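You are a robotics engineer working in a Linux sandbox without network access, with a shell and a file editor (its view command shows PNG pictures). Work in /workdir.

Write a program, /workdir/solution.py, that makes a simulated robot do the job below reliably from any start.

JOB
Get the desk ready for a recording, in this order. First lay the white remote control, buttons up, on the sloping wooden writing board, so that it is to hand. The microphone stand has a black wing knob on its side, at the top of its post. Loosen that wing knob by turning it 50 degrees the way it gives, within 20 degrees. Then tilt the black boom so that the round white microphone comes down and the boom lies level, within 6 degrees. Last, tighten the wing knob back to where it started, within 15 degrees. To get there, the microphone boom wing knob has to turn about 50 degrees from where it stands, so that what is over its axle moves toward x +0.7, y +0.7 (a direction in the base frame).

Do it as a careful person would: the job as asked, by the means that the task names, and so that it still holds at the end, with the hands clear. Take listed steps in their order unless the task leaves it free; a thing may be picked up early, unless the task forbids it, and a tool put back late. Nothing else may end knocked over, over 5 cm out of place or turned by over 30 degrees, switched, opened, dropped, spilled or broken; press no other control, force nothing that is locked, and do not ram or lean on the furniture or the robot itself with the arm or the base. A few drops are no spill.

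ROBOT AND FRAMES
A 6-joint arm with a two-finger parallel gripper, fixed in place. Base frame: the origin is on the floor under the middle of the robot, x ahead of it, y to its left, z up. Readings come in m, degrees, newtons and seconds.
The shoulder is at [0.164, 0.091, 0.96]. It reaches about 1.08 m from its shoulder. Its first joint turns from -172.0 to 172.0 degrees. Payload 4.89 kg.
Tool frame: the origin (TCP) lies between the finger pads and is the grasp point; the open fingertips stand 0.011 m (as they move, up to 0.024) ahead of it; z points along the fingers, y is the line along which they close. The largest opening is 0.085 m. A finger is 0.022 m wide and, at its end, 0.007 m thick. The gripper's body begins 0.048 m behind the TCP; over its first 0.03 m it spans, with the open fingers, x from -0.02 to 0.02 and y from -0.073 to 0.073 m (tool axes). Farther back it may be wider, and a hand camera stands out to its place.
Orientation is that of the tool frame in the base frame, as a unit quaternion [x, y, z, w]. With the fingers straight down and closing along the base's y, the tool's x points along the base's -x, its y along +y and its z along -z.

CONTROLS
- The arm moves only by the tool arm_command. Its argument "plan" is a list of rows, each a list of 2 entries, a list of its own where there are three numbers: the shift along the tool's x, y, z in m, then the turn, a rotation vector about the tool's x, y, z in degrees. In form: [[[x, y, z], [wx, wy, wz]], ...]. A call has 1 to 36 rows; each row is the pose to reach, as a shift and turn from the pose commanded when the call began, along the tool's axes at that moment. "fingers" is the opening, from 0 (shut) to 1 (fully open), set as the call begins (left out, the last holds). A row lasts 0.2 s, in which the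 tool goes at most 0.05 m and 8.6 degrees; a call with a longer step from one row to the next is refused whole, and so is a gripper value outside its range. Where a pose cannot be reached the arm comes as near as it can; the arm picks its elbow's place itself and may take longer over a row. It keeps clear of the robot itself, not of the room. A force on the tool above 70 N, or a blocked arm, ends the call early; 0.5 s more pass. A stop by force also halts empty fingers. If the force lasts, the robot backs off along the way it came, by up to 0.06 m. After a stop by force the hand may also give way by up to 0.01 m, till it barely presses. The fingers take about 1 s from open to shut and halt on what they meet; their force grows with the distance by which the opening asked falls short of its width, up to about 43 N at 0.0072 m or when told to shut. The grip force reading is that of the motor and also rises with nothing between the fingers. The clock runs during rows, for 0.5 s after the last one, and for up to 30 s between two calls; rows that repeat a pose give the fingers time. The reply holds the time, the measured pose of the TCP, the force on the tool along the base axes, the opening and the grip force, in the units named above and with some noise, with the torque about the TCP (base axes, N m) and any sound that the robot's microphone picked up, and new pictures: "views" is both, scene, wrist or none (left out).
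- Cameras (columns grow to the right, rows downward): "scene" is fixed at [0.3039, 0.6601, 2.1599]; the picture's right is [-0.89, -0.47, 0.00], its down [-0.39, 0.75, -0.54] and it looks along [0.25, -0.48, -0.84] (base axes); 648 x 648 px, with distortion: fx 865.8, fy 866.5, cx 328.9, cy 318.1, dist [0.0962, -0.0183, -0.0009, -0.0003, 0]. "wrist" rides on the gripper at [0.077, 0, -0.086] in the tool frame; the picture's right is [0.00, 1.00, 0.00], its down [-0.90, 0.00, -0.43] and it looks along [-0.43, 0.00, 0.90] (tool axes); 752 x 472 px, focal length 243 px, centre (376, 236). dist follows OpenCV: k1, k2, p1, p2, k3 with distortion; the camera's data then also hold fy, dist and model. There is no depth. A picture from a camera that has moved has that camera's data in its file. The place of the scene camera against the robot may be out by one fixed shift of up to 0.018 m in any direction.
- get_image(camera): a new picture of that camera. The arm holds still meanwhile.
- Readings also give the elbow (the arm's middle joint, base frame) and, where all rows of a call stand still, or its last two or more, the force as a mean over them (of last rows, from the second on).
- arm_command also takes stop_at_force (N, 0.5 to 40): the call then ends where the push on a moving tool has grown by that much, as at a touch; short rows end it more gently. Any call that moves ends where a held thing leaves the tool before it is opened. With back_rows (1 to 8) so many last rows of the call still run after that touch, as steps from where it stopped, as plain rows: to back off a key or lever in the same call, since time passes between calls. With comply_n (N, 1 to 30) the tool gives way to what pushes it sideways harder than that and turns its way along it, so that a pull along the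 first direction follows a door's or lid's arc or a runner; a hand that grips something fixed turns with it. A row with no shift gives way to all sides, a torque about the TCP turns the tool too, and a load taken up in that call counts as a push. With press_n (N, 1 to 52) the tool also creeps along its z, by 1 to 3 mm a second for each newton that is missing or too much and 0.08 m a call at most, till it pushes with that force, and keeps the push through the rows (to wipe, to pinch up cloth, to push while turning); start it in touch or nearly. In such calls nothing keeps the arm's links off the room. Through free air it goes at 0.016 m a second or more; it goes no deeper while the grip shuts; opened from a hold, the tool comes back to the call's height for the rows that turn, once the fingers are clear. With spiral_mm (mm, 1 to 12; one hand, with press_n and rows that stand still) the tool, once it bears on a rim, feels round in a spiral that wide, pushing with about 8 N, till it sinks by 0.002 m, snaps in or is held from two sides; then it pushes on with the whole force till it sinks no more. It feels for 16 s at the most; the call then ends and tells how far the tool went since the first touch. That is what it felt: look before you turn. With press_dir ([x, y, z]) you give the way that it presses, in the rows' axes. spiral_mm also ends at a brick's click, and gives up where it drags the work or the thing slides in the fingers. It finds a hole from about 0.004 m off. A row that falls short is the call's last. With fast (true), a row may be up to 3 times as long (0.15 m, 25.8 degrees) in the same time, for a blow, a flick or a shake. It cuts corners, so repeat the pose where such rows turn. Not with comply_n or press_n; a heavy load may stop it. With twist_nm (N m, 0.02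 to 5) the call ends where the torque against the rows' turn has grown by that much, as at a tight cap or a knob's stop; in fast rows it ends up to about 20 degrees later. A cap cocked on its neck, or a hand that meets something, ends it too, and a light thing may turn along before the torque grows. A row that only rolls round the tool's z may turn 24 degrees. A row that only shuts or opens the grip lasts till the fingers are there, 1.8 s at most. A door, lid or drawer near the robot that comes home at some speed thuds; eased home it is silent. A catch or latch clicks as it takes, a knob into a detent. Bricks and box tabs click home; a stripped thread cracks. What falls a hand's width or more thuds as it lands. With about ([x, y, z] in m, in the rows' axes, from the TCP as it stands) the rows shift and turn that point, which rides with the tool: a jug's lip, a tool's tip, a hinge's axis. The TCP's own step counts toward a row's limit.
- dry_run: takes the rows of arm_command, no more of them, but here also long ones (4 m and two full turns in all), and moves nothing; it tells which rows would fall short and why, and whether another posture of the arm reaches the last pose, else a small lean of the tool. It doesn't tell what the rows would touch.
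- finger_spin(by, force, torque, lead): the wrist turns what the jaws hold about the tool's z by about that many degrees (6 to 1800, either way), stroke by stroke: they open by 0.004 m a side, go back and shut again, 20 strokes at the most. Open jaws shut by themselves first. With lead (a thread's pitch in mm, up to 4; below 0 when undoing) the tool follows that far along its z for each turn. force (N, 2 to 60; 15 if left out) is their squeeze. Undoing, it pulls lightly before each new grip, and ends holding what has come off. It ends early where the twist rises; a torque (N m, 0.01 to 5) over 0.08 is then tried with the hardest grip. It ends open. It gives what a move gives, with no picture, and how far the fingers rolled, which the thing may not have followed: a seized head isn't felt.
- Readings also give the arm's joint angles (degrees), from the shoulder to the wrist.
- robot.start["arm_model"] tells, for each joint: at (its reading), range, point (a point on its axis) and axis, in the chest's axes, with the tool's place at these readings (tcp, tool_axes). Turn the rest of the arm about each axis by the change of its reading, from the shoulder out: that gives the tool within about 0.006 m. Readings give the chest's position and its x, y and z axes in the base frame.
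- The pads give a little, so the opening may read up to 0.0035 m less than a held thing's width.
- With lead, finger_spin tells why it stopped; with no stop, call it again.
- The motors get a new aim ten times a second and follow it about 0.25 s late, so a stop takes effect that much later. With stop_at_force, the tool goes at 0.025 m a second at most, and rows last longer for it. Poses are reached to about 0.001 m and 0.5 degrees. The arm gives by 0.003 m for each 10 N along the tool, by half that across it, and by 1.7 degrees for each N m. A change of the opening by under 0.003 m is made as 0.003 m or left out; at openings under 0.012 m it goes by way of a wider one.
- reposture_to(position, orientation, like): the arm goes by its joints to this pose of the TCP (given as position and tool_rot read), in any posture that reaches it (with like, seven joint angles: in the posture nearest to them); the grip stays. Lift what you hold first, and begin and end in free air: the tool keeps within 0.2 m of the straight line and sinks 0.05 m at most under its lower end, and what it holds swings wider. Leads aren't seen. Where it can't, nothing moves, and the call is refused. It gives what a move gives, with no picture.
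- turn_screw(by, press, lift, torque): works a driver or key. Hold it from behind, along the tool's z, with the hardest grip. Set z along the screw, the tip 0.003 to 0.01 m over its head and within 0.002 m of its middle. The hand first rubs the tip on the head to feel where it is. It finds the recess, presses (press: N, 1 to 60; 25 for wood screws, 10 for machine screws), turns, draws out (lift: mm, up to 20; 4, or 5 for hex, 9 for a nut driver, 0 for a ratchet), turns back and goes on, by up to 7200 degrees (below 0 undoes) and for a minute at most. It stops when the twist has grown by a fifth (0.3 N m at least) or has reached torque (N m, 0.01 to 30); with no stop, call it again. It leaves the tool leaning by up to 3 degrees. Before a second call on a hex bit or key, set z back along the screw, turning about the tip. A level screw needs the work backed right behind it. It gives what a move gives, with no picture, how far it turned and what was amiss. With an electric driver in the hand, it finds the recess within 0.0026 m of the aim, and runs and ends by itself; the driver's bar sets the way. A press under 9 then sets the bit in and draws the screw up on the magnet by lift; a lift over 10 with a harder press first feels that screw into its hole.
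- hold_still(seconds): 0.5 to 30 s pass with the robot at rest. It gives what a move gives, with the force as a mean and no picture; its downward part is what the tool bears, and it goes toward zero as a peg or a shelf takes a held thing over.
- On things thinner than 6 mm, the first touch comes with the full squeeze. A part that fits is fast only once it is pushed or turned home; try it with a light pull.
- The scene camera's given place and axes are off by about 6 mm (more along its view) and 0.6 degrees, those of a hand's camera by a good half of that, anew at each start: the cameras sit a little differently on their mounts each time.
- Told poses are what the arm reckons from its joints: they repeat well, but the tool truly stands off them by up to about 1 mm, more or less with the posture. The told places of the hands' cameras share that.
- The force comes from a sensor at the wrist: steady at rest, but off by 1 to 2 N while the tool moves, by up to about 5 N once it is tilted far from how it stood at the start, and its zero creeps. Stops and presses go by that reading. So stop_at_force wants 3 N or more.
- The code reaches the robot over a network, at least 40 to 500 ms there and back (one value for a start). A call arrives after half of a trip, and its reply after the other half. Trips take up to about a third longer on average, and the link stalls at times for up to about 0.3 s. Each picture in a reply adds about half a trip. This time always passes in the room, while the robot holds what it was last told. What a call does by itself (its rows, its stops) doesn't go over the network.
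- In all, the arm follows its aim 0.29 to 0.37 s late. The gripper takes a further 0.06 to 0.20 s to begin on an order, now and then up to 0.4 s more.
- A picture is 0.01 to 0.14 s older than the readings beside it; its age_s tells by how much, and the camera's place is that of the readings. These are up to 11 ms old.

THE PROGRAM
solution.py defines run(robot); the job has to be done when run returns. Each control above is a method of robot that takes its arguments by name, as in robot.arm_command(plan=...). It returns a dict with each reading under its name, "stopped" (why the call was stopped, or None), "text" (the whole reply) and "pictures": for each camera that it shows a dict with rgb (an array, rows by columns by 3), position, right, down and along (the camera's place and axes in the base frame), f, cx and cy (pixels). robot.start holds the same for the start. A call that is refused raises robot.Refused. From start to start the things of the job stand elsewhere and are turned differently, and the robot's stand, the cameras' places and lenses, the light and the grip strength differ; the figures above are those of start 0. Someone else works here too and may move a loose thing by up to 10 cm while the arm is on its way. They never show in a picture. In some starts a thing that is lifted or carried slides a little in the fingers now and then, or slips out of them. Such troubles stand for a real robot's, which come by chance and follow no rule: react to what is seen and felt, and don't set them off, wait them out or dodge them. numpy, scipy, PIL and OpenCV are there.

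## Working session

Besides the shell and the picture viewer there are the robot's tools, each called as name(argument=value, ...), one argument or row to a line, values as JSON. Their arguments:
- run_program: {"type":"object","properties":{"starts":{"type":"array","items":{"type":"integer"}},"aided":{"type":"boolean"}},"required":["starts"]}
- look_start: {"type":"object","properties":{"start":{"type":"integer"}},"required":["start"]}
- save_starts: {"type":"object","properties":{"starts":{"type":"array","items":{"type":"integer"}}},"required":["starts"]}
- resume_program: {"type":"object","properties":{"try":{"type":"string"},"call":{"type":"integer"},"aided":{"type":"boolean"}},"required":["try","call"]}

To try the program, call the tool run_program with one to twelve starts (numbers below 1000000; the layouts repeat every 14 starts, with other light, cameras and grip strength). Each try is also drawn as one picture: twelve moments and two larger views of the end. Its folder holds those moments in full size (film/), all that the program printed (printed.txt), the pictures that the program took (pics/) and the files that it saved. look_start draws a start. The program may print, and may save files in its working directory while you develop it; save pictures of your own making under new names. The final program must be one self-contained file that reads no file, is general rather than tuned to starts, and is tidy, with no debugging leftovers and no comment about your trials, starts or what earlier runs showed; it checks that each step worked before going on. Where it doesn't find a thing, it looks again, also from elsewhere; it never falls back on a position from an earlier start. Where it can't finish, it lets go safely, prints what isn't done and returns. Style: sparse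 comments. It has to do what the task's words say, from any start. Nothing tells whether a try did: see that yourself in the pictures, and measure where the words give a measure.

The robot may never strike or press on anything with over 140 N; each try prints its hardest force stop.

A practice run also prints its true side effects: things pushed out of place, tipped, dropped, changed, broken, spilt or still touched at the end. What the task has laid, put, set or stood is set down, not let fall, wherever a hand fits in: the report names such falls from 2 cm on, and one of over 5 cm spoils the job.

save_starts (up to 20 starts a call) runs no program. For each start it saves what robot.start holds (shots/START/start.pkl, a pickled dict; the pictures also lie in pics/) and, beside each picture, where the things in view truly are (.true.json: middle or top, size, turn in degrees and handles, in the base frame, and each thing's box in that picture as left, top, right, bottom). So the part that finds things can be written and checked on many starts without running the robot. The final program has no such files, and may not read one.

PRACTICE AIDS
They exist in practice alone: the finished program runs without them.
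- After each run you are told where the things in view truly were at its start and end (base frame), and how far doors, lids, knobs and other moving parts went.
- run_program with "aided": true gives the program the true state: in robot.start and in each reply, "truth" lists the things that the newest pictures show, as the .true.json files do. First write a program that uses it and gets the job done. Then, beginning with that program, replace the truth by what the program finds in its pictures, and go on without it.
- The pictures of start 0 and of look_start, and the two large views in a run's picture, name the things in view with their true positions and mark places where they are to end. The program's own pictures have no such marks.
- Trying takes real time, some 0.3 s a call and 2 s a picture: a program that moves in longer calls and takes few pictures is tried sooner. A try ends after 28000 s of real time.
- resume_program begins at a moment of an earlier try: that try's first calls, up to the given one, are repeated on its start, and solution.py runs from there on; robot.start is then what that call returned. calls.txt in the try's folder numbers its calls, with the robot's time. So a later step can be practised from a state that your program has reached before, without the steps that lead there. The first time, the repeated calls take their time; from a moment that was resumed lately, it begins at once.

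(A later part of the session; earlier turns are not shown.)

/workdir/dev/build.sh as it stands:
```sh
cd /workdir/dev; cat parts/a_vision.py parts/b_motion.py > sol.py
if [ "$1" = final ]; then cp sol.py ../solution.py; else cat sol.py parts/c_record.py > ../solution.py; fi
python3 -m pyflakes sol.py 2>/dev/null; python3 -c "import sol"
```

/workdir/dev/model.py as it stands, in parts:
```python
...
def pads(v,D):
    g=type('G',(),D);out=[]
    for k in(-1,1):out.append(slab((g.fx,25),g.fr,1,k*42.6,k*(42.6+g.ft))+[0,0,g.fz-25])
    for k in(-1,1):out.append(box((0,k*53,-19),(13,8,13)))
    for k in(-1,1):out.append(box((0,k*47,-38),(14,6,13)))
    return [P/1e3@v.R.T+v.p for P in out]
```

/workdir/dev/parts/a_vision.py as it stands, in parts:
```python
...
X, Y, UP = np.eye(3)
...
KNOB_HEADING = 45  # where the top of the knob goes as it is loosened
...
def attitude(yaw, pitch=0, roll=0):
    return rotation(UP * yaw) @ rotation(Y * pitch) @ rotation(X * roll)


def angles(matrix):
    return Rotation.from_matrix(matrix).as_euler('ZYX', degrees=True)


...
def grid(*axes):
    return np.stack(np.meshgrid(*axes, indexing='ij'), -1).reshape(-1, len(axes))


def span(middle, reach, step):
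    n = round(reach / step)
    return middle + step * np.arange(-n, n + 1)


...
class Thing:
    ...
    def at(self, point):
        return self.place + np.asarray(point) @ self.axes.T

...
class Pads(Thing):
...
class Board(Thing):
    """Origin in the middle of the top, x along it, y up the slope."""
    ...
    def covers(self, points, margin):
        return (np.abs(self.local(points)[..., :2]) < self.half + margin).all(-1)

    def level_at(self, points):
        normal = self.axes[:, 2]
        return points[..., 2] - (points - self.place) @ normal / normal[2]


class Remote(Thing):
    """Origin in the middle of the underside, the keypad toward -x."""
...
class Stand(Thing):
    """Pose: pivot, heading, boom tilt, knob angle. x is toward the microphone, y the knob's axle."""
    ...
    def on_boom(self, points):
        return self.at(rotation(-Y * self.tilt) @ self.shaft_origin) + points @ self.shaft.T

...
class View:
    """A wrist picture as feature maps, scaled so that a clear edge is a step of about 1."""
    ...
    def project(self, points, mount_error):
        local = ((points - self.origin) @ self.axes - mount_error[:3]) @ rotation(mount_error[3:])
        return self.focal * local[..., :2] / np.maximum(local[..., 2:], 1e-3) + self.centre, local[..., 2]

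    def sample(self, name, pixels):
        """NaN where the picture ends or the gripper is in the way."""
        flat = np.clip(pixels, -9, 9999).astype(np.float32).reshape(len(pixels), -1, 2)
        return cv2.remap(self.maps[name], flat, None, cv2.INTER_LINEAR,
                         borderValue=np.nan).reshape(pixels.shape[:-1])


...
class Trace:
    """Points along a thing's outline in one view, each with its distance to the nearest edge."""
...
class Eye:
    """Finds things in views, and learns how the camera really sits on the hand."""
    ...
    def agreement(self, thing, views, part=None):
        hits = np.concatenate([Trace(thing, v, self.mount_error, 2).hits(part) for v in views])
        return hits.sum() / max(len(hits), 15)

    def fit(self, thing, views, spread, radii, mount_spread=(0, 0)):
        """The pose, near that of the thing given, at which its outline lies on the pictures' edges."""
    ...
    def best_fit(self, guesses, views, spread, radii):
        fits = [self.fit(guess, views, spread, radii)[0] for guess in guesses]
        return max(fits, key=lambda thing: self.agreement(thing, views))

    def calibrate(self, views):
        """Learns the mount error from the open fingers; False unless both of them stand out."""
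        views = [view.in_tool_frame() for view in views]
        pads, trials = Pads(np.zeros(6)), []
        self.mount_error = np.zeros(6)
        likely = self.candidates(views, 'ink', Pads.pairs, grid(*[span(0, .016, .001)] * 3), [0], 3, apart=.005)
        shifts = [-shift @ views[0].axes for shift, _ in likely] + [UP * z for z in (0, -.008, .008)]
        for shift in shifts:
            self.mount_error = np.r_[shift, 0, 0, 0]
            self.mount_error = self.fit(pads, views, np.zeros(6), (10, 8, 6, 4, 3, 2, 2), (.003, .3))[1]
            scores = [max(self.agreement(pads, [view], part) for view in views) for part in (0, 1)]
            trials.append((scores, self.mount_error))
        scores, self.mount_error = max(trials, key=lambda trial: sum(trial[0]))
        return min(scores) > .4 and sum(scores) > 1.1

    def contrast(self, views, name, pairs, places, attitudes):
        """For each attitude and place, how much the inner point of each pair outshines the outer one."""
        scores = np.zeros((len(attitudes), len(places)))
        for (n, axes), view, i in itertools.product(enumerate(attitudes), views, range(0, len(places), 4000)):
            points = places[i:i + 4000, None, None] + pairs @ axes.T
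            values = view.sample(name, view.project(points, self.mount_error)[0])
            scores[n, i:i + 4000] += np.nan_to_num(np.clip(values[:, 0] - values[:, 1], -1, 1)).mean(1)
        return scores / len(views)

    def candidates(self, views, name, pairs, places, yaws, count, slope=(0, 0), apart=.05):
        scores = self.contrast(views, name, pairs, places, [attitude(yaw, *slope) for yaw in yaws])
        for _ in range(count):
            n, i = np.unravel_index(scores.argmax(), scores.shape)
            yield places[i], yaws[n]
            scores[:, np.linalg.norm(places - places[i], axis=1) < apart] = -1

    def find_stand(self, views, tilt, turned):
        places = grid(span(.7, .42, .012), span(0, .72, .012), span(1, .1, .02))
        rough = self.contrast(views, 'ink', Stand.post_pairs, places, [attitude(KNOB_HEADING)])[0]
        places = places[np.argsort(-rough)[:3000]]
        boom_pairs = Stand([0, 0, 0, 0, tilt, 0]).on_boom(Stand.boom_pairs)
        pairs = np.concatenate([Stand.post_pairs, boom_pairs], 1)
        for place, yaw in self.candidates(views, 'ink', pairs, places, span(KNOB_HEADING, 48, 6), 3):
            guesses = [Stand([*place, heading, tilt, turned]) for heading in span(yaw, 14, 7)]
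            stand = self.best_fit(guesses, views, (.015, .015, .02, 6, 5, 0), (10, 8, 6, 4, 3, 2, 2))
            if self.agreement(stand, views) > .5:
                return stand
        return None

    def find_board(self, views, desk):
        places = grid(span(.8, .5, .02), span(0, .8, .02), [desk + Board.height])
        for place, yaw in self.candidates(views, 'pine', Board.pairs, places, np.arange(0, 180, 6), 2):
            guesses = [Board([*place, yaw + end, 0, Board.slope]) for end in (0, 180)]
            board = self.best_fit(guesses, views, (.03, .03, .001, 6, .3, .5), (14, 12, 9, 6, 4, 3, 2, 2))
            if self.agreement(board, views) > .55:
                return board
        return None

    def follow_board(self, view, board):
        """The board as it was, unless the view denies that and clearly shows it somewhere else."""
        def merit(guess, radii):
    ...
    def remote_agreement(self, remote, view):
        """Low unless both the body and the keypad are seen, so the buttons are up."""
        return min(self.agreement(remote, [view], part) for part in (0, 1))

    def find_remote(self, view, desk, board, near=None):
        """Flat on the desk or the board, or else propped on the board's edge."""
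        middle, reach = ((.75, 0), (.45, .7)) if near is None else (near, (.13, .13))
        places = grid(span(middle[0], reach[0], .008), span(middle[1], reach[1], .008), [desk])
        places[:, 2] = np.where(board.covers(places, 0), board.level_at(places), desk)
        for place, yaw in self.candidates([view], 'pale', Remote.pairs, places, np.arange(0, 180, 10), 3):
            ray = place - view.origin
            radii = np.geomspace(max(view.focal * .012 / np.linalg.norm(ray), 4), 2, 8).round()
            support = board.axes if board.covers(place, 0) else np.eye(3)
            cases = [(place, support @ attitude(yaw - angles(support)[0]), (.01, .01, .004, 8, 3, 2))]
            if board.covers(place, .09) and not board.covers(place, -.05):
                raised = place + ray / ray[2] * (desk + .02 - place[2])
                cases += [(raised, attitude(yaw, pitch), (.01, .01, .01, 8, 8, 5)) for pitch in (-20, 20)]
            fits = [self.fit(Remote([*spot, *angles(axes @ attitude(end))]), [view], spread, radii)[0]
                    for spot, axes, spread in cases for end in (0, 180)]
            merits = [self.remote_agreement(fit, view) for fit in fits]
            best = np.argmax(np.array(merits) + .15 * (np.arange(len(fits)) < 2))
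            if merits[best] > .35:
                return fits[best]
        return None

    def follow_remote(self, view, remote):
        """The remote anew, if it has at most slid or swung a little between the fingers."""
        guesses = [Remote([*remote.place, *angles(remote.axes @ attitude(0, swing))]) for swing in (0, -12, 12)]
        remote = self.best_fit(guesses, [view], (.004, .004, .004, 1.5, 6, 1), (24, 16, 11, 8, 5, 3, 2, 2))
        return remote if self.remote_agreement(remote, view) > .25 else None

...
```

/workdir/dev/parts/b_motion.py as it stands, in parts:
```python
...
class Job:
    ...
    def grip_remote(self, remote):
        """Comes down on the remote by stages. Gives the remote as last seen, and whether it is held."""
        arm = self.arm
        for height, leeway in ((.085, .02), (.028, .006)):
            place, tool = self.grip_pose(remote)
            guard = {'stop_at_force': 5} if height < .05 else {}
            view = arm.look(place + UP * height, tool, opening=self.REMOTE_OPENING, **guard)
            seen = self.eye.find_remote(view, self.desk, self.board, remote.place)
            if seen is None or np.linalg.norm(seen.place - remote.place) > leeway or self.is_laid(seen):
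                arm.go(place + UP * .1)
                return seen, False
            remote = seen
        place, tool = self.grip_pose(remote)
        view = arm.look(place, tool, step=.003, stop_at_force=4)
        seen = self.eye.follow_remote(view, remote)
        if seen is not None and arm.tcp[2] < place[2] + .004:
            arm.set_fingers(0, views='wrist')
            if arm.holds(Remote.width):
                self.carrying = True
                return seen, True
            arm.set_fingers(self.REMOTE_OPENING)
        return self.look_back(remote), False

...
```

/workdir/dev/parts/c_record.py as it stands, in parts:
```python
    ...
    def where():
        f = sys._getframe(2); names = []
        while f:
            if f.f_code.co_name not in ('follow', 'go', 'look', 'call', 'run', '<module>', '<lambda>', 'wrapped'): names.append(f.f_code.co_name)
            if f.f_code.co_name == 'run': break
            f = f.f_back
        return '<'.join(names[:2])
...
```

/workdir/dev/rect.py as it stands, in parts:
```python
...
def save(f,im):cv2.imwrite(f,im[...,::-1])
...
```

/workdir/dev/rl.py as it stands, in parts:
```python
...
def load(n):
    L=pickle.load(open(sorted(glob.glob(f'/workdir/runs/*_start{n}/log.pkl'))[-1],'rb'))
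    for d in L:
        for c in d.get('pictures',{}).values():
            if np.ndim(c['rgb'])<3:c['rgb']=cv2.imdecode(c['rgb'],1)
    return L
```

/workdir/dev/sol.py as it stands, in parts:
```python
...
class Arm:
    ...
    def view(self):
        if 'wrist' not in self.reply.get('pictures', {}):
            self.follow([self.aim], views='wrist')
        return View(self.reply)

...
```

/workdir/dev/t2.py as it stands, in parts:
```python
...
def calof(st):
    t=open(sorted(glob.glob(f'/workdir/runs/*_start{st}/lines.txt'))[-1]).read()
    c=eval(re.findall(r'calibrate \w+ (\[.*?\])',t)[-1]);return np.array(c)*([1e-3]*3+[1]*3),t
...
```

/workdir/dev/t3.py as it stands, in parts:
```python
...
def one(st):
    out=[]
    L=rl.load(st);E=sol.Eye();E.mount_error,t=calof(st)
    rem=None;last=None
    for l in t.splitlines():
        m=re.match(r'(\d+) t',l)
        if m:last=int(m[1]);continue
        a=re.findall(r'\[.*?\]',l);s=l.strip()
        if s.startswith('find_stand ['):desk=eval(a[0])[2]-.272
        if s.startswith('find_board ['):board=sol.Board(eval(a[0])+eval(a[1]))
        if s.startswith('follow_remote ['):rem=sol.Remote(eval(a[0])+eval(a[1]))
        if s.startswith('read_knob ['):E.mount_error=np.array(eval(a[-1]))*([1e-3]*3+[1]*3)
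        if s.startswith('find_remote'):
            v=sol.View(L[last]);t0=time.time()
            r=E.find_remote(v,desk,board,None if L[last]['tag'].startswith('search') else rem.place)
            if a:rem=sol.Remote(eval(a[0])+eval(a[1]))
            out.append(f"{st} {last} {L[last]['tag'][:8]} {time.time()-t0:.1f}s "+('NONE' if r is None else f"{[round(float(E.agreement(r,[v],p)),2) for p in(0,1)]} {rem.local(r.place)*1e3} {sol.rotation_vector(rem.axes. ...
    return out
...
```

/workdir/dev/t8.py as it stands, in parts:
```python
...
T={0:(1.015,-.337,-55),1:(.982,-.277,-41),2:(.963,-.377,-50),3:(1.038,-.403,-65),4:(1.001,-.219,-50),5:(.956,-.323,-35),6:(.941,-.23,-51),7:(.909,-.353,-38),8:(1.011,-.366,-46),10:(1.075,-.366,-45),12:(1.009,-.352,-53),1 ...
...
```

run_program(
  starts=[111,119,114,116],
)

```text
start 111: the program ran to its end; ended at 191 s after 57 calls; force stops 0; side effects: none; picture: runs/010_start111/film.png
truly, at the start (base frame, m): white remote control middle [0.73, -0.051, 0.715], turned 72.0 degrees; wooden writing slope middle [0.996, -0.43, 0.741], turned -42.0 degrees; microphone boom wing knob middle [0.565, 0.249, 0.979], turned to 0.0 degrees (shut 0.0, open 90.0); microphone boom middle [0.603, 0.236, 1.013], turned to 25.0 degrees (shut 0.0, open 35.0); microphone boom swivel middle [0.585, 0.229, 0.977], turned to -0.0 degrees (shut 0.0, open 60.0); microphone lead loop middle [0.679, 0.371, 1.074]; microphone middle [0.738, 0.358, 1.117], turned to -0.0 degrees (shut 0.0, open 30.0); pop filter middle [0.776, 0.31, 1.127], turned to 0.0 degrees (shut 0.0, open 45.0); microphone back plug middle [0.699, 0.396, 1.103], turned -45.0 degrees; left speaker grille middle [0.803, 0.111, 0.849], turned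 -44.0 degrees; microphone stand middle [0.607, 0.244, 0.834], turned -45.0 degrees
truly, at the end (base frame, m): white remote control middle [0.758, -0.317, 0.73], turned 20.0 degrees; wooden writing slope middle [0.996, -0.43, 0.741], turned -42.0 degrees; microphone boom wing knob middle [0.565, 0.249, 0.979], turned to 0.0 degrees (shut 0.0, open 90.0); microphone boom middle [0.603, 0.236, 1.013], turned to 25.0 degrees (shut 0.0, open 35.0); white remote's mode button middle [0.75, -0.3, 0.735], slid to -0.0 (shut 0.0, open 0.001); white remote's warmer button middle [0.753, -0.28, 0.735], slid to -0.0 (shut 0.0, open 0.001); white remote's cooler button middle [0.737, -0.286, 0.73], slid to -0.0 (shut 0.0, open 0.001); white remote's on button middle [0.74, -0.266, 0.729], slid to -0.0 (shut 0.0, open 0.001); blue key fob's button middle [0.992, -0.027, 0.789], slid to -0.0 (shut 0.0, open 0.004); blue key fob middle [0.992, -0.027, 0.782], turned -10.0 degrees; left speaker grille middle [0.803, 0.111, 0.849], turned -44.0 degrees; brown key fob middle [0.974, 0.005, 0.782], turned -64.0 degrees; brown key fob's button middle [0.989, -0.001, 0.79], slid to -0.0 (shut 0.0, open 0.004); drawing glove middle [1.075, -0.102, 0.791]; keyboard tray middle [0.89, -0.39, 0.558], slid to 0.09 (shut 0.0, open 0.24)
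truly, parts that move: microphone boom wing knob turns from 0 (shut) to 90 (open) degrees: 0 at the start, 0 to 0 on the way, 0 at the end; microphone boom turns from 0 (shut) to 35 (open) degrees: 25 at the start, 25 to 25 on the way, 25 at the end; microphone boom swivel turns from 0 (shut) to 60 (open) degrees: -0 at the start, -0 to -0 on the way, -0 at the end; microphone turns from 0 (shut) to 30 (open) degrees: -0 at the start, -0 to -0 on the way, -0 at the end; pop filter turns from 0 (shut) to 45 (open) degrees: 0 at the start, 0 to 0 on the way, 0 at the end; white remote's mode button slides from 0 (shut) to 1 (open) mm: -0 at the start, -0 to -0 on the way, -0 at the end; white remote's cooler button slides from 0 (shut) to 1 (open) mm: -0 at the start, -0 to -0 on the way, -0 at the end; white remote's warmer button slides from 0 (shut) to 1 (open) mm: -0 at the start, -0 to -0 on the way, -0 at the end
letting go 0.008
Stopped: the remote does not come to lie on the board. Not done: lay the remote on the board; loosen the wing knob; level the boom; tighten the wing knob; check that the remote still lies on the board

start 119: the program ran to its end; ended at 160 s after 53 calls; force stops 0; side effects: none; picture: runs/010_start119/film.png
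truly, at the start (base frame, m): white remote control middle [0.695, -0.016, 0.715], turned 72.0 degrees; wooden writing slope middle [0.909, -0.353, 0.741], turned -38.0 degrees; microphone boom wing knob middle [0.529, 0.285, 0.979], turned to 0.0 degrees (shut 0.0, open 90.0); microphone boom middle [0.568, 0.271, 1.013], turned to 25.0 degrees (shut 0.0, open 35.0)
truly, at the end (base frame, m): white remote control middle [0.677, -0.238, 0.735], turned 47.0 degrees; wooden writing slope middle [0.909, -0.353, 0.741], turned -38.0 degrees; microphone boom wing knob middle [0.529, 0.285, 0.979], turned to 0.0 degrees (shut 0.0, open 90.0); microphone boom middle [0.568, 0.271, 1.013], turned to 25.0 degrees (shut 0.0, open 35.0); left speaker grille middle [0.768, 0.147, 0.849], turned -44.0 degrees
truly, parts that move: microphone boom wing knob turns from 0 (shut) to 90 (open) degrees: 0 at the start, 0 to 0 on the way, 0 at the end; microphone boom turns from 0 (shut) to 35 (open) degrees: 25 at the start, 25 to 25 on the way, 25 at the end; microphone boom swivel turns from 0 (shut) to 60 (open) degrees: -0 at the start, -0 to -0 on the way, -0 at the end; pop filter turns from 0 (shut) to 45 (open) degrees: 0 at the start, 0 to 0 on the way, 0 at the end; microphone turns from 0 (shut) to 30 (open) degrees: -0 at the start, -0 to -0 on the way, -0 at the end; white remote's mode button slides from 0 (shut) to 1 (open) mm: -0 at the start, -0 to -0 on the way, -0 at the end; white remote's cooler button slides from 0 (shut) to 1 (open) mm: -0 at the start, -0 to -0 on the way, -0 at the end; white remote's warmer button slides from 0 (shut) to 1 (open) mm: -0 at the start, -0 to -0 on the way, -0 at the end
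letting go 0.032
Stopped: the remote does not come to lie on the board. Not done: lay the remote on the board; loosen the wing knob; level the boom; tighten the wing knob; check that the remote still lies on the board

start 114: the program ran to its end; ended at 192 s after 58 calls; force stops 0; side effects: none; picture: runs/010_start114/film.png
truly, at the start (base frame, m): white remote control middle [0.73, -0.051, 0.715], turned 72.0 degrees; wooden writing slope middle [0.963, -0.377, 0.741], turned -50.0 degrees; microphone boom wing knob middle [0.565, 0.25, 0.979], turned to 0.0 degrees (shut 0.0, open 90.0); microphone boom middle [0.603, 0.236, 1.013], turned to 25.0 degrees (shut 0.0, open 35.0)
truly, at the end (base frame, m): white remote control middle [0.76, -0.223, 0.734], turned 24.0 degrees; wooden writing slope middle [0.963, -0.377, 0.741], turned -50.0 degrees; microphone boom wing knob middle [0.565, 0.25, 0.979], turned to 0.0 degrees (shut 0.0, open 90.0); microphone boom middle [0.603, 0.236, 1.013], turned to 25.0 degrees (shut 0.0, open 35.0); white remote's mode button middle [0.752, -0.206, 0.738], slid to -0.0 (shut 0.0, open 0.001); white remote's warmer button middle [0.753, -0.186, 0.736], slid to -0.0 (shut 0.0, open 0.001); white remote's cooler button middle [0.738, -0.193, 0.731], slid to -0.0 (shut 0.0, open 0.001); white remote's on button middle [0.739, -0.173, 0.729], slid to -0.0 (shut 0.0, open 0.001); left speaker grille middle [0.803, 0.111, 0.849], turned -44.0 degrees; blue key fob middle [0.992, -0.027, 0.782], turned -10.0 degrees; brown key fob middle [0.974, 0.005, 0.782], turned -64.0 degrees; brown key fob's button middle [0.989, -0.001, 0.79], slid to -0.0 (shut 0.0, open 0.004); drawing glove middle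 [1.075, -0.101, 0.791]; left speaker middle [0.864, 0.174, 0.836], turned -44.0 degrees
truly, parts that move: microphone boom wing knob turns from 0 (shut) to 90 (open) degrees: 0 at the start, 0 to 0 on the way, 0 at the end; microphone boom turns from 0 (shut) to 35 (open) degrees: 25 at the start, 25 to 25 on the way, 25 at the end; microphone boom swivel turns from 0 (shut) to 60 (open) degrees: -0 at the start, -0 to -0 on the way, -0 at the end; pop filter turns from 0 (shut) to 45 (open) degrees: 0 at the start, 0 to 0 on the way, 0 at the end; microphone turns from 0 (shut) to 30 (open) degrees: -0 at the start, -0 to -0 on the way, -0 at the end; white remote's mode button slides from 0 (shut) to 1 (open) mm: -0 at the start, -0 to -0 on the way, -0 at the end; white remote's cooler button slides from 0 (shut) to 1 (open) mm: -0 at the start, -0 to -0 on the way, -0 at the end; white remote's warmer button slides from 0 (shut) to 1 (open) mm: -0 at the start, -0 to -0 on the way, -0 at the end
letting go 0.008
Stopped: the remote does not come to lie on the board. Not done: lay the remote on the board; loosen the wing knob; level the boom; tighten the wing knob; check that the remote still lies on the board

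start 116: the program ran to its end; ended at 88 s after 32 calls; force stops 0; side effects: none; picture: runs/010_start116/film.png
truly, at the start (base frame, m): white remote control middle [0.765, 0.055, 0.715], turned 72.0 degrees; wooden writing slope middle [1.001, -0.219, 0.742], turned -50.0 degrees; microphone boom wing knob middle [0.6, 0.356, 0.979], turned to 0.0 degrees (shut 0.0, open 90.0); microphone boom middle [0.639, 0.342, 1.013], turned to 25.0 degrees (shut 0.0, open 35.0); microphone boom swivel middle [0.62, 0.335, 0.977], turned to -0.0 degrees (shut 0.0, open 60.0)
truly, at the end (base frame, m): white remote control middle [0.961, -0.253, 0.748], turned -140.0 degrees; wooden writing slope middle [1.001, -0.219, 0.742], turned -50.0 degrees; microphone boom wing knob middle [0.6, 0.356, 0.979], turned to 0.0 degrees (shut 0.0, open 90.0); microphone boom middle [0.639, 0.342, 1.013], turned to 25.0 degrees (shut 0.0, open 35.0); microphone boom swivel middle [0.62, 0.335, 0.977], turned to -0.0 degrees (shut 0.0, open 60.0)
truly, parts that move: microphone boom wing knob turns from 0 (shut) to 90 (open) degrees: 0 at the start, 0 to 0 on the way, 0 at the end; microphone boom turns from 0 (shut) to 35 (open) degrees: 25 at the start, 25 to 25 on the way, 25 at the end; microphone boom swivel turns from 0 (shut) to 60 (open) degrees: -0 at the start, -0 to -0 on the way, -0 at the end; white remote's mode button slides from 0 (shut) to 1 (open) mm: -0 at the start, -0 to -0 on the way, -0 at the end; white remote's cooler button slides from 0 (shut) to 1 (open) mm: -0 at the start, -0 to -0 on the way, -0 at the end; white remote's warmer button slides from 0 (shut) to 1 (open) mm: -0 at the start, -0 to -0 on the way, -0 at the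 end; white remote's on button slides from 0 (shut) to 1 (open) mm: -0 at the start, -0 to -0 on the way, -0 at the end; blue key fob's button slides from 0 (shut) to 4 (open) mm: -0 at the start, -0 to -0 on the way, -0 at the end
letting go 0.008
The remote lies on the board, the boom is level and the knob is tight.
```

```bash
cd /workdir/runs; for s in 111 119 116; do echo == $s; sed -n '/look_back/,$p' 010_start$s/lines.txt | cut -c1-150 | head -22; done; cd ../dev; cat > t11.py <<'E'
import sol,rl,numpy as np,cv2,sys
from PIL import Image
rows=[]
for st in map(int,sys.argv[1:]):
  L=rl.load(st);i=[k for k,d in enumerate(L) if d['tag'].startswith('look_back')][0]
  P=[d['pictures']['wrist']['rgb'][:400,130:630] for d in L[i:] if d.get('pictures')][:3]
  rows.append(np.hstack(P))
Image.fromarray(np.vstack(rows)).save('o.png')
E
python3 t11.py 111 119 114
```

```text
== 111
21 t74 look_back<lay_remote p[0.7822, -0.3217, 0.8282] F[1.0, 0.2, -0.2] w0.064 0.1   
22 t76 look_back<lay_remote p[0.7052, -0.3008, 0.9281] F[1.8, 0.6, -0.3] w0.0852 0.0 PIC  
    find_remote [0.7499, -0.3196, 0.7371] [-75.8, -13.8, 7.0] [0.77]
23 t80 grip_remote<lay_remote p[0.7429, -0.3065, 0.847] F[1.0, 3.3, -0.4] w0.064 0.1 PIC  
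    find_remote [0.7598, -0.3237, 0.7195] [-73.6, -15.6, 2.7] [0.62]
24 t81 grip_remote<lay_remote p[0.7428, -0.3066, 0.862] F[0.4, 3.3, -1.2] w0.064 0.1   
25 t83 grip_remote<lay_remote p[0.7541, -0.3096, 0.8296] F[0.2, 2.5, -1.0] w0.064 0.0 PIC  
    find_remote None
26 t85 grip_remote<lay_remote p[0.7542, -0.3095, 0.8445] F[0.6, 3.6, -1.1] w0.064 0.1   
27 t87 rise<search p[0.7018, -0.2878, 0.9645] F[0.7, 3.3, -1.4] w0.064 0.1   
28 t92 search<find_board_and_remote p[0.6003, -0.1701, 1.2804] F[0.6, -0.6, 0.3] w0.0852 0.1 PIC  
29 t95 search<find_board_and_remote p[0.529, 0.0795, 1.2798] F[0.9, -0.4, 0.3] w0.0852 0.1 PIC  
    find_board [0.9881, -0.4356, 0.7475] [315.4, 0.2, 9.7] [0.54, 0.59]
    find_remote [0.7628, -0.3208, 0.7063] [-68.8, -1.5, 0.3] [0.59]
30 t102 grip_remote<lay_remote p[0.7613, -0.3128, 0.8192] F[-0.3, 2.0, -0.5] w0.064 0.0 PIC  
    find_remote None
31 t104 grip_remote<lay_remote p[0.7593, -0.3136, 0.8354] F[0.5, 1.8, -0.8] w0.064 0.0   
32 t106 rise<search p[0.7067, -0.2905, 0.9547] F[0.1, 2.1, -0.3] w0.064 0.0   
33 t110 search<find_board_and_remote p[0.5998, -0.1692, 1.2796] F[1.2, 0.2, 0.3] w0.0852 0.1 PIC  
34 t114 search<find_board_and_remote p[0.5298, 0.0801, 1.2805] F[1.1, -0.2, 0.9] w0.0852 0.0 PIC  
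    find_board [0.9952, -0.4316, 0.7489] [318.1, 0.3, 10.0] [0.82, 0.82]
    find_remote [0.7622, -0.3206, 0.7064] [-69.1, -1.5, 0.4] [0.67]
== 119
16 t51 look_back<lay_remote p[0.6729, -0.2411, 0.8294] F[-1.5, -2.0, -0.2] w0.064 0.2   
17 t53 look_back<lay_remote p[0.5956, -0.2217, 0.9296] F[-1.3, -1.8, -0.2] w0.0851 0.0 PIC  
    find_remote [0.6756, -0.2398, 0.7309] [-46.0, -13.5, 5.5] [0.91]
18 t55 grip_remote<lay_remote p[0.6634, -0.2319, 0.8415] F[-3.3, -3.3, 0.1] w0.064 0.0 PIC  
    find_remote [0.6782, -0.2392, 0.7247] [-45.4, -7.2, 2.7] [0.6]
19 t59 grip_remote<lay_remote p[0.6689, -0.2322, 0.7793] F[-2.4, -2.7, 0.3] w0.064 0.1 PIC  
    find_remote [0.6786, -0.2454, 0.7033] [-49.0, -1.3, 0.8] [0.48]
20 t61 grip_remote<lay_remote p[0.6699, -0.2317, 0.8518] F[-2.2, -2.7, -0.2] w0.064 0.0   
21 t62 grip_remote<lay_remote p[0.6721, -0.2396, 0.816] F[-1.5, -1.9, 0.2] w0.064 0.1 PIC  
    find_remote None
22 t64 grip_remote<lay_remote p[0.673, -0.239, 0.8313] F[-1.8, -1.7, -0.2] w0.064 0.0   
23 t66 rise<search p[0.6733, -0.2395, 1.0312] F[-1.9, -2.0, -0.1] w0.064 0.2   
24 t70 search<find_board_and_remote p[0.6004, -0.1702, 1.2801] F[-0.3, -1.3, -0.6] w0.0851 0.1 PIC  
25 t72 search<find_board_and_remote p[0.5301, 0.0795, 1.2804] F[-0.1, -1.2, 0.2] w0.0851 0.0 PIC  
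    find_board [0.9071, -0.3564, 0.7488] [321.9, 0.0, 10.2] [0.95, 0.84]
    find_remote [0.6792, -0.2456, 0.7066] [-46.6, -2.0, 0.0] [0.72]
26 t79 grip_remote<lay_remote p[0.673, -0.2378, 0.8179] F[-1.9, -2.1, 0.5] w0.064 0.0 PIC  
    find_remote [0.6808, -0.245, 0.7131] [-49.0, 0.2, 0.3] [0.49]
27 t82 grip_remote<lay_remote p[0.6758, -0.2388, 0.7693] F[-1.8, -1.8, 0.5] w0.064 0.0 PIC  
    find_remote None
28 t84 grip_remote<lay_remote p[0.6756, -0.2401, 0.8419] F[-1.0, -1.7, -0.5] w0.064 0.1   
29 t86 rise<search p[0.6763, -0.2399, 1.0414] F[-1.8, -2.0, 0.2] w0.064 0.0   
== 116
14 t42 look_back<lay_remote p[0.8119, -0.0785, 0.8283] F[0.1, 1.0, 0.6] w0.0645 0.0   
15 t44 look_back<lay_remote p[0.7389, -0.0469, 0.9283] F[0.1, 0.7, 0.4] w0.0851 0.1 PIC  
    find_remote [0.7532, -0.0686, 0.7036] [-112.7, -1.8, -1.8] [0.99]
16 t48 grip_remote<lay_remote p[0.751, -0.0739, 0.8171] F[-0.6, 0.0, 1.0] w0.0645 0.0 PIC  
    find_remote [0.7527, -0.069, 0.708] [-112.0, 1.1, -0.2] [0.87]
17 t51 grip_remote<lay_remote p[0.7496, -0.0775, 0.7633] F[-1.5, 0.1, 1.0] w0.0645 0.1 PIC  
    find_remote [0.7531, -0.0671, 0.707] [-111.9, -0.1, -0.6] [0.85]
18 t55 grip_remote<lay_remote p[0.7504, -0.074, 0.7358] F[-1.5, -0.1, 0.6] w0.0645 0.0 PIC  
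    follow_remote [0.752, -0.0701, 0.7076] [-111.9, 1.2, -0.5] [0.83]
19 t57 set_fingers<grip_remote p[0.7504, -0.074, 0.736] F[-1.3, 0.3, 1.1] w0.0405 25.7 PIC  
    follow_remote [0.7529, -0.0663, 0.7074] [-111.8, 0.0, -0.5] [0.82]
  dry reaches<choose_spot ok
20 t59 hop<hop p[0.7504, -0.0744, 0.787] F[-1.4, 0.3, 0.1] w0.0405 25.6   
21 t64 hop<hop p[0.8271, -0.145, 0.7882] F[-0.7, 1.0, -0.3] w0.0405 25.4 PIC  
    follow_remote [0.8315, -0.1408, 0.7598] [-158.2, 4.1, -4.5] [0.71]
22 t70 hop<hop p[0.9091, -0.2144, 0.7818] F[-0.1, 1.0, 0.0] w0.0405 25.3 PIC  
    follow_remote [0.9182, -0.214, 0.7532] [155.7, 0.8, -8.1] [0.83]
23 t73 hop<hop p[0.954, -0.2502, 0.7825] F[-0.5, 1.3, 0.4] w0.0405 25.2 PIC  
    follow_remote [0.9625, -0.2526, 0.7536] [129.8, -0.9, -10.1] [0.8]
24 t76 set_down<carry p[0.954, -0.2504, 0.7683] F[-0.7, 0.1, 2.6] w0.0405 25.2  stopped in row 11: the force on the tool changed by as much  
25 t78 set_fingers<carry p[0.954, -0.2504, 0.7684] F[-0.5, 0.7, 2.2] w0.0645 0.0   
26 t79 look_back<lay_remote p[0.9542, -0.2502, 0.8183] F[0.4, 1.1, 0.5] w0.0645 0.1   
```

View /workdir/dev/o.png

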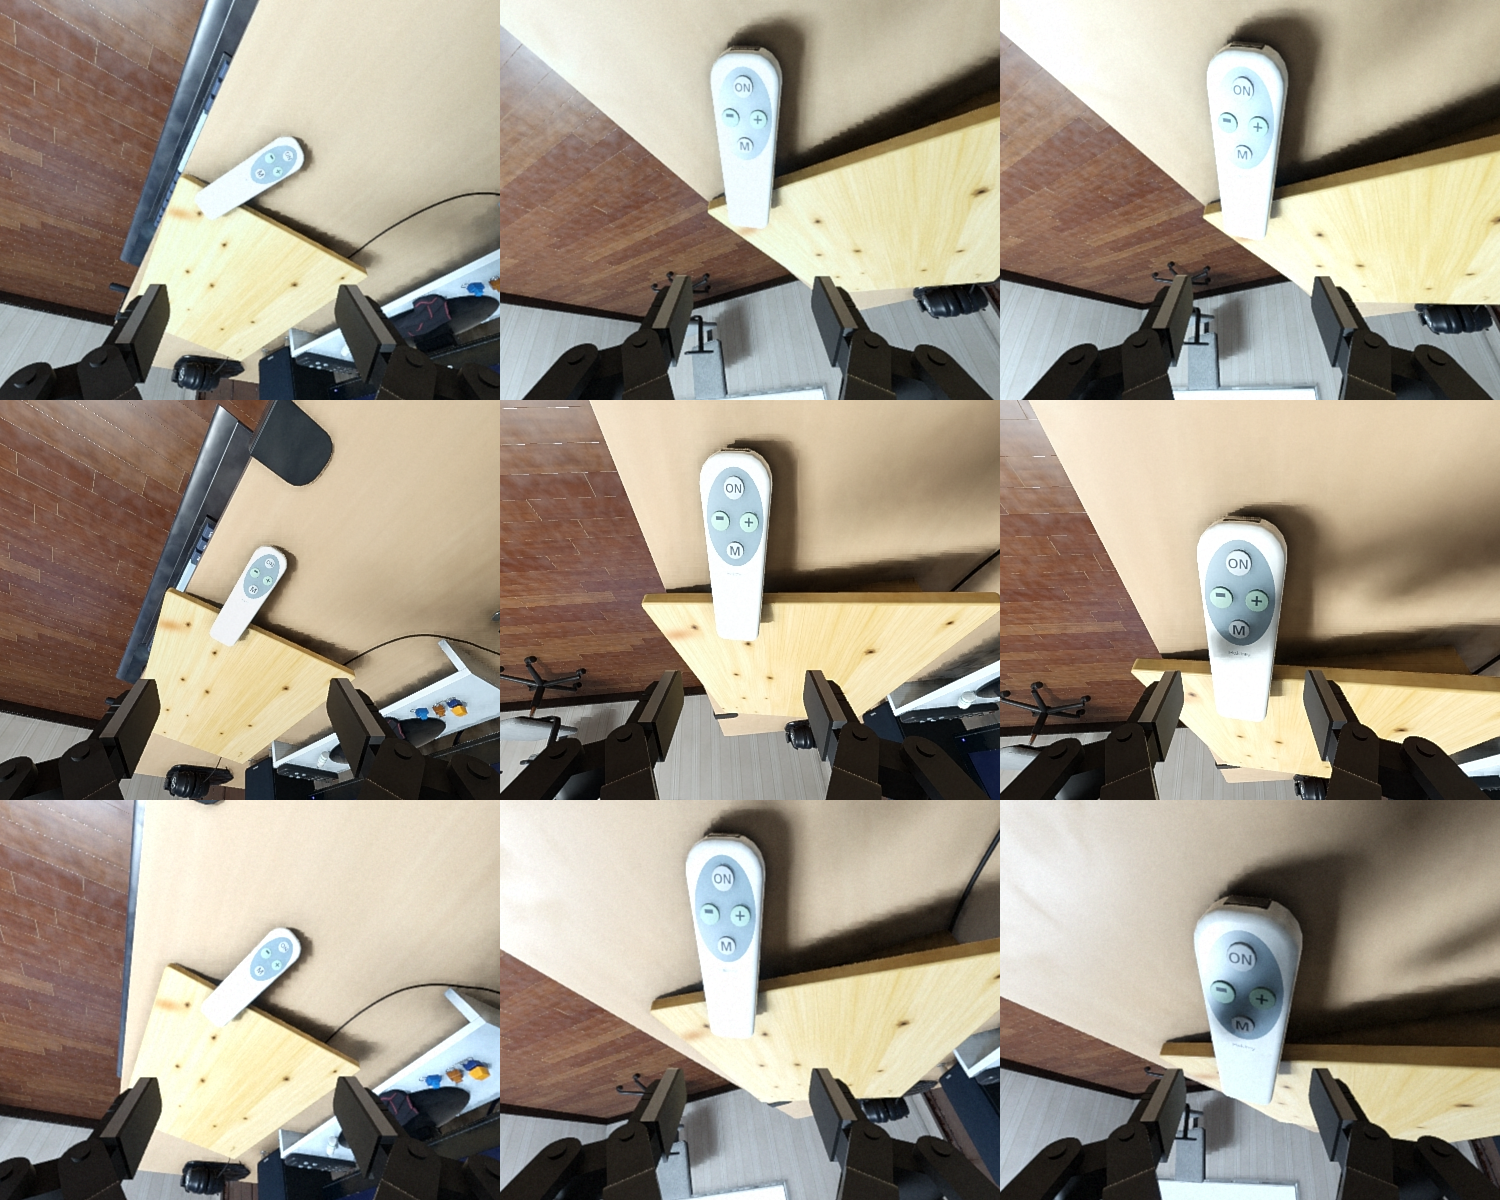

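```bash
cd /workdir/dev; python3 - <<'E'
s=open('parts/a_vision.py').read()
a=s.index("    def find_remote(");b=s.index("    def follow_remote(")
s=s[:a]+'''    def find_remote(self, view, desk, board, near=None):
        """Flat on the desk or the board, or else propped on the board's edge."""
        def fits(place, axes, spread, rounds):
            radius = view.focal * .012 / np.linalg.norm(place - view.origin)
            for end in (0, 180):
                remote = Remote([*place, *angles(axes @ attitude(end))])
                for _ in range(rounds):
                    remote = self.fit(remote, [view], spread, np.geomspace(max(radius, 4), 2, 8).round())[0]
                if self.remote_agreement(remote, view) > .35:
                    yield sum(self.agreement(remote, [view], part) for part in (0, 1)) - .1 * rounds, remote

        middle, reach = ((.75, 0), (.45, .7)) if near is None else (near, (.13, .13))
        places = grid(span(middle[0], reach[0], .008), span(middle[1], reach[1], .008), [desk])
        edge = places[board.covers(places, .08) & ~board.covers(places, -.02)] + UP * .02
        places[:, 2] = np.where(board.covers(places, 0), board.level_at(places), desk)
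        found = []
        for place, yaw in self.candidates([view], 'pale', Remote.pairs, places, range(0, 180, 10), 3):
            support = board.axes if board.covers(place, 0) else np.eye(3)
            found += fits(place, support @ attitude(yaw - angles(support)[0]), (.01, .01, .004, 8, 3, 2), 1)
        if len(edge):
            for place, yaw in self.candidates([view], 'pale', Remote.pairs, edge, range(0, 360, 10), 2,
                                              (-16, 0), .012):
                found += fits(place, attitude(yaw, -16), (.01, .01, .01, 8, 8, 5), 2)
        return max(found, key=lambda case: case[0])[1] if found else None

'''+s[b:]
open('parts/a_vision.py','w').write(s)
E
sh build.sh; cat > t12.py <<'E'
import sol,rl,re,glob,numpy as np,sys,time
from t2 import calof
from t8 import T
np.set_printoptions(precision=1,suppress=True,linewidth=200)
TR={111:(.758,-.317,.73),119:(.677,-.238,.735),114:(.76,-.223,.734)}
def one(st):
    out=[];L=rl.load(st);E=sol.Eye();E.mount_error,t=calof(st);tr=T[st%14];board=sol.Board([tr[0],tr[1],.7485,tr[2],0,10])
    i=[k for k,d in enumerate(L) if d['tag'].startswith('look_back')][0]
    for k,d in [(k,d) for k,d in enumerate(L) if k>=i and d.get('pictures')][:10]:
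        v=sol.View(d);t0=time.time();r=E.find_remote(v,.707,board,None if d['tag'].startswith('search') else TR[st])
        out.append(f"{st} {k} {d['tag'][:8]} {time.time()-t0:.1f}s "+('NONE' if r is None else f"{[round(float(E.agreement(r,[v],p)),2) for p in(0,1)]} {(r.at([0,0,.008])-TR[st])*1e3} {r.pose[3:]}"))
    return out
if __name__=='__main__':
    from multiprocessing import Pool
    for o in Pool(2).map(one,list(TR)):print('\n'.join(o))
E
python3 t12.py
```

```text
111 22 look_bac 0.2s [0.8, 0.67] [-9.6 -0.9 14.6] [-76.1 -14.2   7.9]
111 23 grip_rem 0.3s [0.76, 0.45] [ 0.8 -4.5 -3.8] [-73.4 -13.1   2.4]
111 25 grip_rem 0.3s [0.79, 0.38] [ 1.2 -5.4 -5. ] [-73.5 -12.5   6.1]
111 28 search<f 0.8s NONE
111 29 search<f 0.7s [0.86, 0.6] [-12.1  14.4  16.5] [-69.1   3.6   4.5]
111 30 grip_rem 0.2s NONE
111 33 search<f 0.7s [0.62, 0.62] [  0.6  -0.8 -14.6] [-71.5  -0.1   0.2]
111 34 search<f 0.7s [0.87, 0.65] [-11.1  12.1  14.6] [-70.2   0.8   4.5]
111 35 grip_rem 0.2s NONE
111 38 search<f 0.7s [0.6, 0.62] [  1.4  -0.9 -14.7] [-71.3  -0.1   0.2]
119 17 look_bac 0.2s [0.97, 0.86] [-2.9 -0.9  3.6] [-46.  -13.3   7.1]
119 18 grip_rem 0.2s [0.88, 0.86] [ 0.9 -1.2 -0.5] [-46.8 -15.8   9.1]
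119 19 grip_rem 0.3s [0.8, 0.94] [ 0.  -0.2  1. ] [-46.9 -15.2  14.1]
119 21 grip_rem 0.3s [0.87, 0.37] [ 1.4 -3.3 -6.5] [-46.7 -16.6   1.5]
119 24 search<f 0.8s [1.0, 0.7] [-2.3 -2.3  3.3] [-47.7 -21.3   2.3]
119 25 search<f 0.7s [0.97, 0.56] [  2.9  -7.2 -11. ] [-46.4 -16.7   1.8]
119 26 grip_rem 0.2s [0.72, 0.7] [ 1.1 -1.1 -0.1] [-45.8 -21.8   6.3]
119 27 grip_rem 0.3s [0.59, 0.66] [ 0.9 -0.9 -0.1] [-46.9 -15.7  12. ]
119 30 search<f 0.8s [1.0, 0.7] [-1.6 -2.   2.2] [-47.5 -20.9   2.4]
119 31 search<f 0.8s [1.0, 0.59] [  3.8  -7.9 -13.3] [-46.4 -17.    1.1]
114 20 look_bac 0.2s [0.79, 0.7] [-1.3  0.   3.9] [-67.9 -10.8  10.1]
114 21 grip_rem 0.2s [0.78, 0.66] [ 1.7 -3.5 -3.3] [-70.2 -17.4   1.4]
114 22 grip_rem 0.2s [0.6, 0.71] [ 0.8 -0.3  0.3] [-70.1 -14.9  14.9]
114 25 search<f 0.7s [0.7, 0.75] [-1.5  4.1  1.2] [-57.   15.8   2.7]
114 26 search<f 0.7s [0.98, 0.72] [-2.6  0.9  5.1] [-69.7 -13.4   5.1]
114 27 grip_rem 0.3s [0.43, 0.42] [  6.1 -11.8 -16. ] [-67.7  -1.8  -0.4]
114 28 grip_rem 0.3s NONE
114 31 search<f 0.7s [0.76, 0.7] [-2.6  0.4  6.1] [-60.1   9.8   3. ]
114 32 search<f 0.7s [0.95, 0.72] [-2.7  1.   5.5] [-69.3 -12.4   4.8]
114 33 grip_rem 0.2s NONE
```

```bash
cd /workdir/dev; python3 - <<'E'
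s=open('parts/a_vision.py').read()
a=s.index("    def contrast(");b=s.index("    def follow_remote(")
s=s[:a]+'''    def contrast(self, views, name, pairs, places, attitudes):
        """For each attitude and place, how much the inner point of each pair outshines the outer one."""
        scores = np.zeros((len(attitudes), len(places)))
        for (n, axes), view, i in itertools.product(enumerate(attitudes), views, range(0, len(places), 4000)):
            points = places[i:i + 4000, None, None] + pairs @ axes.T
            values = view.sample(name, view.project(points, self.mount_error)[0])
            scores[n, i:i + 4000] += np.nan_to_num(np.clip(values[:, 0] - values[:, 1], -1, 1)).mean(1)
        return scores / len(views)

    def candidates(self, views, name, pairs, places, attitudes, count, apart=.05):
        scores = self.contrast(views, name, pairs, places, attitudes)
        for _ in range(count if len(places) else 0):
            n, i = np.unravel_index(scores.argmax(), scores.shape)
            yield places[i], attitudes[n]
            scores[:, np.linalg.norm(places - places[i], axis=1) < apart] = -1

    def find_stand(self, views, tilt, turned):
        places = grid(span(.7, .42, .012), span(0, .72, .012), span(1, .1, .02))
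        rough = self.contrast(views, 'ink', Stand.post_pairs, places, [attitude(KNOB_HEADING)])[0]
        places = places[np.argsort(-rough)[:3000]]
        boom_pairs = Stand([0, 0, 0, 0, tilt, 0]).on_boom(Stand.boom_pairs)
        pairs = np.concatenate([Stand.post_pairs, boom_pairs], 1)
        attitudes = [attitude(yaw) for yaw in span(KNOB_HEADING, 48, 6)]
        for place, axes in self.candidates(views, 'ink', pairs, places, attitudes, 3):
            guesses = [Stand([*place, yaw, tilt, turned]) for yaw in span(angles(axes)[0], 14, 7)]
            stand = self.best_fit(guesses, views, (.015, .015, .02, 6, 5, 0), (10, 8, 6, 4, 3, 2, 2))
            if self.agreement(stand, views) > .5:
                return stand
        return None

    def find_board(self, views, desk):
        places = grid(span(.8, .5, .02), span(0, .8, .02), [desk + Board.height])
        attitudes = [attitude(yaw) for yaw in range(0, 180, 6)]
        for place, axes in self.candidates(views, 'pine', Board.pairs, places, attitudes, 2):
            guesses = [Board([*place, angles(axes)[0] + end, 0, Board.slope]) for end in (0, 180)]
            board = self.best_fit(guesses, views, (.03, .03, .001, 6, .3, .5), (14, 12, 9, 6, 4, 3, 2, 2))
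            if self.agreement(board, views) > .55:
                return board
        return None

    def follow_board(self, view, board):
        """The board as it was, unless the view denies that and clearly shows it somewhere else."""
        def merit(guess, radii):
            fitted = self.fit(guess, [view], (.006, .006, .001, 2, .3, .3), radii)[0]
            hits = Trace(fitted, view, self.mount_error, 2).hits()
            return hits.sum() / max(len(hits), 60), fitted

        if len(Trace(board, view, self.mount_error, 2).hits()) < 40:
            return board
        before = merit(board, (10, 7, 5, 3, 2))[0]
        if before > .6:
            return board
        places = board.place + grid(span(0, .12, .01), span(0, .12, .01), [0])
        attitudes = [attitude(turn) @ board.axes for turn in span(0, 30, 5)]
        guesses = self.candidates([view], 'pine', Board.pairs, places, attitudes, 4, .025)
        after, moved = max((merit(Board([*place, *angles(axes)]), (36, 28, 20, 14, 10, 7, 5, 3, 2))
                            for place, axes in guesses), key=lambda case: case[0])
        far = np.linalg.norm(moved.place - board.place) > .018
        return moved if far and after > max(.7, before + .3) else board

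    def remote_agreement(self, remote, view):
        """Of the body and of the keypad, which shows that the buttons are up."""
        return [self.agreement(remote, [view], part) for part in (0, 1)]

    def find_remote(self, view, desk, board, last=None):
        """Flat on the desk or the board, or propped on its edge; near where it was last, if that is given."""
        def fits(place, axes, spread, rounds):
            radius = view.focal * .012 / np.linalg.norm(place - view.origin)
            for end in (0, 180):
                remote = Remote([*place, *angles(axes @ attitude(end))])
                for _ in range(rounds):
                    remote = self.fit(remote, [view], spread, np.geomspace(max(radius, 4), 2, 8).round())[0]
                scores = self.remote_agreement(remote, view)
                if min(scores) > .35:
                    yield sum(scores) - .1 * rounds, remote

        def guesses(places, attitudes, count, apart):
            return self.candidates([view], 'pale', Remote.pairs, places, attitudes, count, apart)

        middle, reach = ((.75, 0), (.45, .7)) if last is None else (last.place, (.13, .13))
        places = grid(span(middle[0], reach[0], .008), span(middle[1], reach[1], .008), [desk])
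        edge = places[board.covers(places, .08) & ~board.covers(places, -.02)] + UP * .02
        places[:, 2] = np.where(board.covers(places, 0), board.level_at(places), desk)
        found = []
        for place, axes in guesses(places, [attitude(yaw) for yaw in range(0, 180, 10)], 3, .05):
            if board.covers(place, 0):
                axes = board.axes @ attitude(-board.pose[3]) @ axes
            found += fits(place, axes, (.01, .01, .004, 8, 3, 2), 1)
        propped = list(guesses(edge, [board.axes @ attitude(yaw, -16) for yaw in range(0, 360, 10)], 2, .012))
        if last is not None and board.covers(last.place, .08):
            propped.append((last.place, last.axes))
        for place, axes in propped:
            found += fits(place, axes, (.01, .01, .01, 8, 8, 8), 2)
        return max(found, key=lambda case: case[0])[1] if found else None

'''+s[b:]
s=s.replace("return remote if self.remote_agreement(remote, view) > .25","return remote if min(self.remote_agreement(remote, view)) > .25")
s=s.replace("""        likely = self.candidates(views, 'ink', Pads.pairs, grid(*[span(0, .016, .001)] * 3), [0], 3, apart=.005)
""","""        places = grid(*[span(0, .016, .001)] * 3)
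        likely = self.candidates(views, 'ink', Pads.pairs, places, [pads.axes], 3, .005)
""")
open('parts/a_vision.py','w').write(s)
s=open('parts/b_motion.py').read()
s=s.replace("self.board, remote.place)","self.board, remote)")
open('parts/b_motion.py','w').write(s)
s=open('t12.py').read()
s=s.replace("r=E.find_remote(v,.707,board,None if d['tag'].startswith('search') else TR[st])","r=E.find_remote(v,.707,board,None if d['tag'].startswith('search') else last);last=r or last").replace("    i=[k","    last=sol.Remote([*np.add(TR[st],[.02,0,.02]),tr[2],0,10])\n    i=[k")
open('t12.py','w').write(s)
s=open('t3.py').read()
s=s.replace("else rem.place","else rem")
open('t3.py','w').write(s)
E
sh build.sh; python3 t12.py
```

```text
111 22 look_bac 0.3s [0.93, 0.89] [ 0.3  0.4 -1.6] [-74.8 -11.8  18.4]
111 23 grip_rem 0.3s [0.86, 0.4] [ 1.1 -4.  -3.9] [-73.5 -11.6  10.7]
111 25 grip_rem 0.3s [0.8, 0.39] [ 1.1 -4.8 -4.4] [-73.6 -12.4   8.8]
111 28 search<f 0.7s NONE
111 29 search<f 0.7s [0.9, 0.52] [-6.   4.4  8.9] [-72.8  -7.1  10.8]
111 30 grip_rem 0.3s [0.83, 0.42] [ 0.4 -2.  -4.1] [-73.5 -13.5  13.2]
111 33 search<f 0.7s [0.94, 0.45] [-4.7  0.   6.4] [-75.  -13.3  10.5]
111 34 search<f 0.8s [0.92, 0.63] [-5.6  4.   7.1] [-73.2  -8.   10.7]
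111 35 grip_rem 0.3s [0.77, 0.37] [ 0.5 -2.1 -1.3] [-72.9 -17.9   9.7]
111 38 search<f 0.7s [0.88, 0.59] [-4.3 -0.3  8.5] [-75.1 -14.   11. ]
119 17 look_bac 0.3s [0.97, 0.86] [-1.8 -0.9  2.2] [-46.3 -13.8   9.8]
119 18 grip_rem 0.3s [0.86, 0.99] [-0.2  0.1  1.3] [-46.9 -14.8  14.6]
119 19 grip_rem 0.3s [0.8, 0.95] [-0.  -0.1  1. ] [-46.9 -15.1  14.3]
119 21 grip_rem 0.3s [0.86, 0.38] [ 1.4 -3.  -6.1] [-46.7 -16.8   3.8]
119 24 search<f 0.7s [1.0, 0.65] [-1.8 -1.9  3.1] [-47.9 -21.9   9.7]
119 25 search<f 0.7s [0.97, 0.52] [ 1.2 -3.8 -4.1] [-46.8 -14.7  15. ]
119 26 grip_rem 0.3s [0.78, 0.84] [-0.6  1.   2.5] [-47.3 -12.5  18.5]
119 27 grip_rem 0.3s [0.77, 0.76] [-0.5  0.8  1.6] [-47.3 -13.6  17. ]
119 30 search<f 0.8s [1.0, 0.61] [-1.1 -1.6  1.9] [-47.7 -21.3   9.7]
119 31 search<f 0.8s [1.0, 0.58] [ 2.1 -4.4 -6.3] [-46.8 -15.2  15.8]
114 20 look_bac 0.3s [0.67, 0.91] [ 1.8  0.  -1.3] [-71.8 -17.7  18.2]
114 21 grip_rem 0.3s [0.86, 1.0] [0.2 2.3 2.6] [-70.5 -12.2  21. ]
114 22 grip_rem 0.3s [0.73, 0.71] [0.4 0.1 0.5] [-70.8 -14.1  16.5]
114 25 search<f 0.8s [1.0, 0.75] [-2.3 -1.1  8.1] [-72.  -18.9  12.4]
114 26 search<f 0.7s [1.0, 0.72] [-0.9 -0.   3. ] [-69.7 -13.1  11.9]
114 27 grip_rem 0.3s [0.43, 0.45] [  6.2 -12.  -16.2] [-67.8  -1.9  -0.4]
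114 28 grip_rem 0.3s [0.6, 0.88] [0.3 1.7 0.6] [-70.8 -11.4  19.3]
114 31 search<f 0.7s [1.0, 0.65] [-1.9 -1.3  6.3] [-72.  -19.   11.9]
114 32 search<f 0.7s [0.95, 0.68] [-2.7  1.3  6.6] [-69.3 -11.7  11.5]
114 33 grip_rem 0.3s [0.64, 0.36] [-0.4  0.7 -1.9] [-71.6  -3.3  21.6]
```

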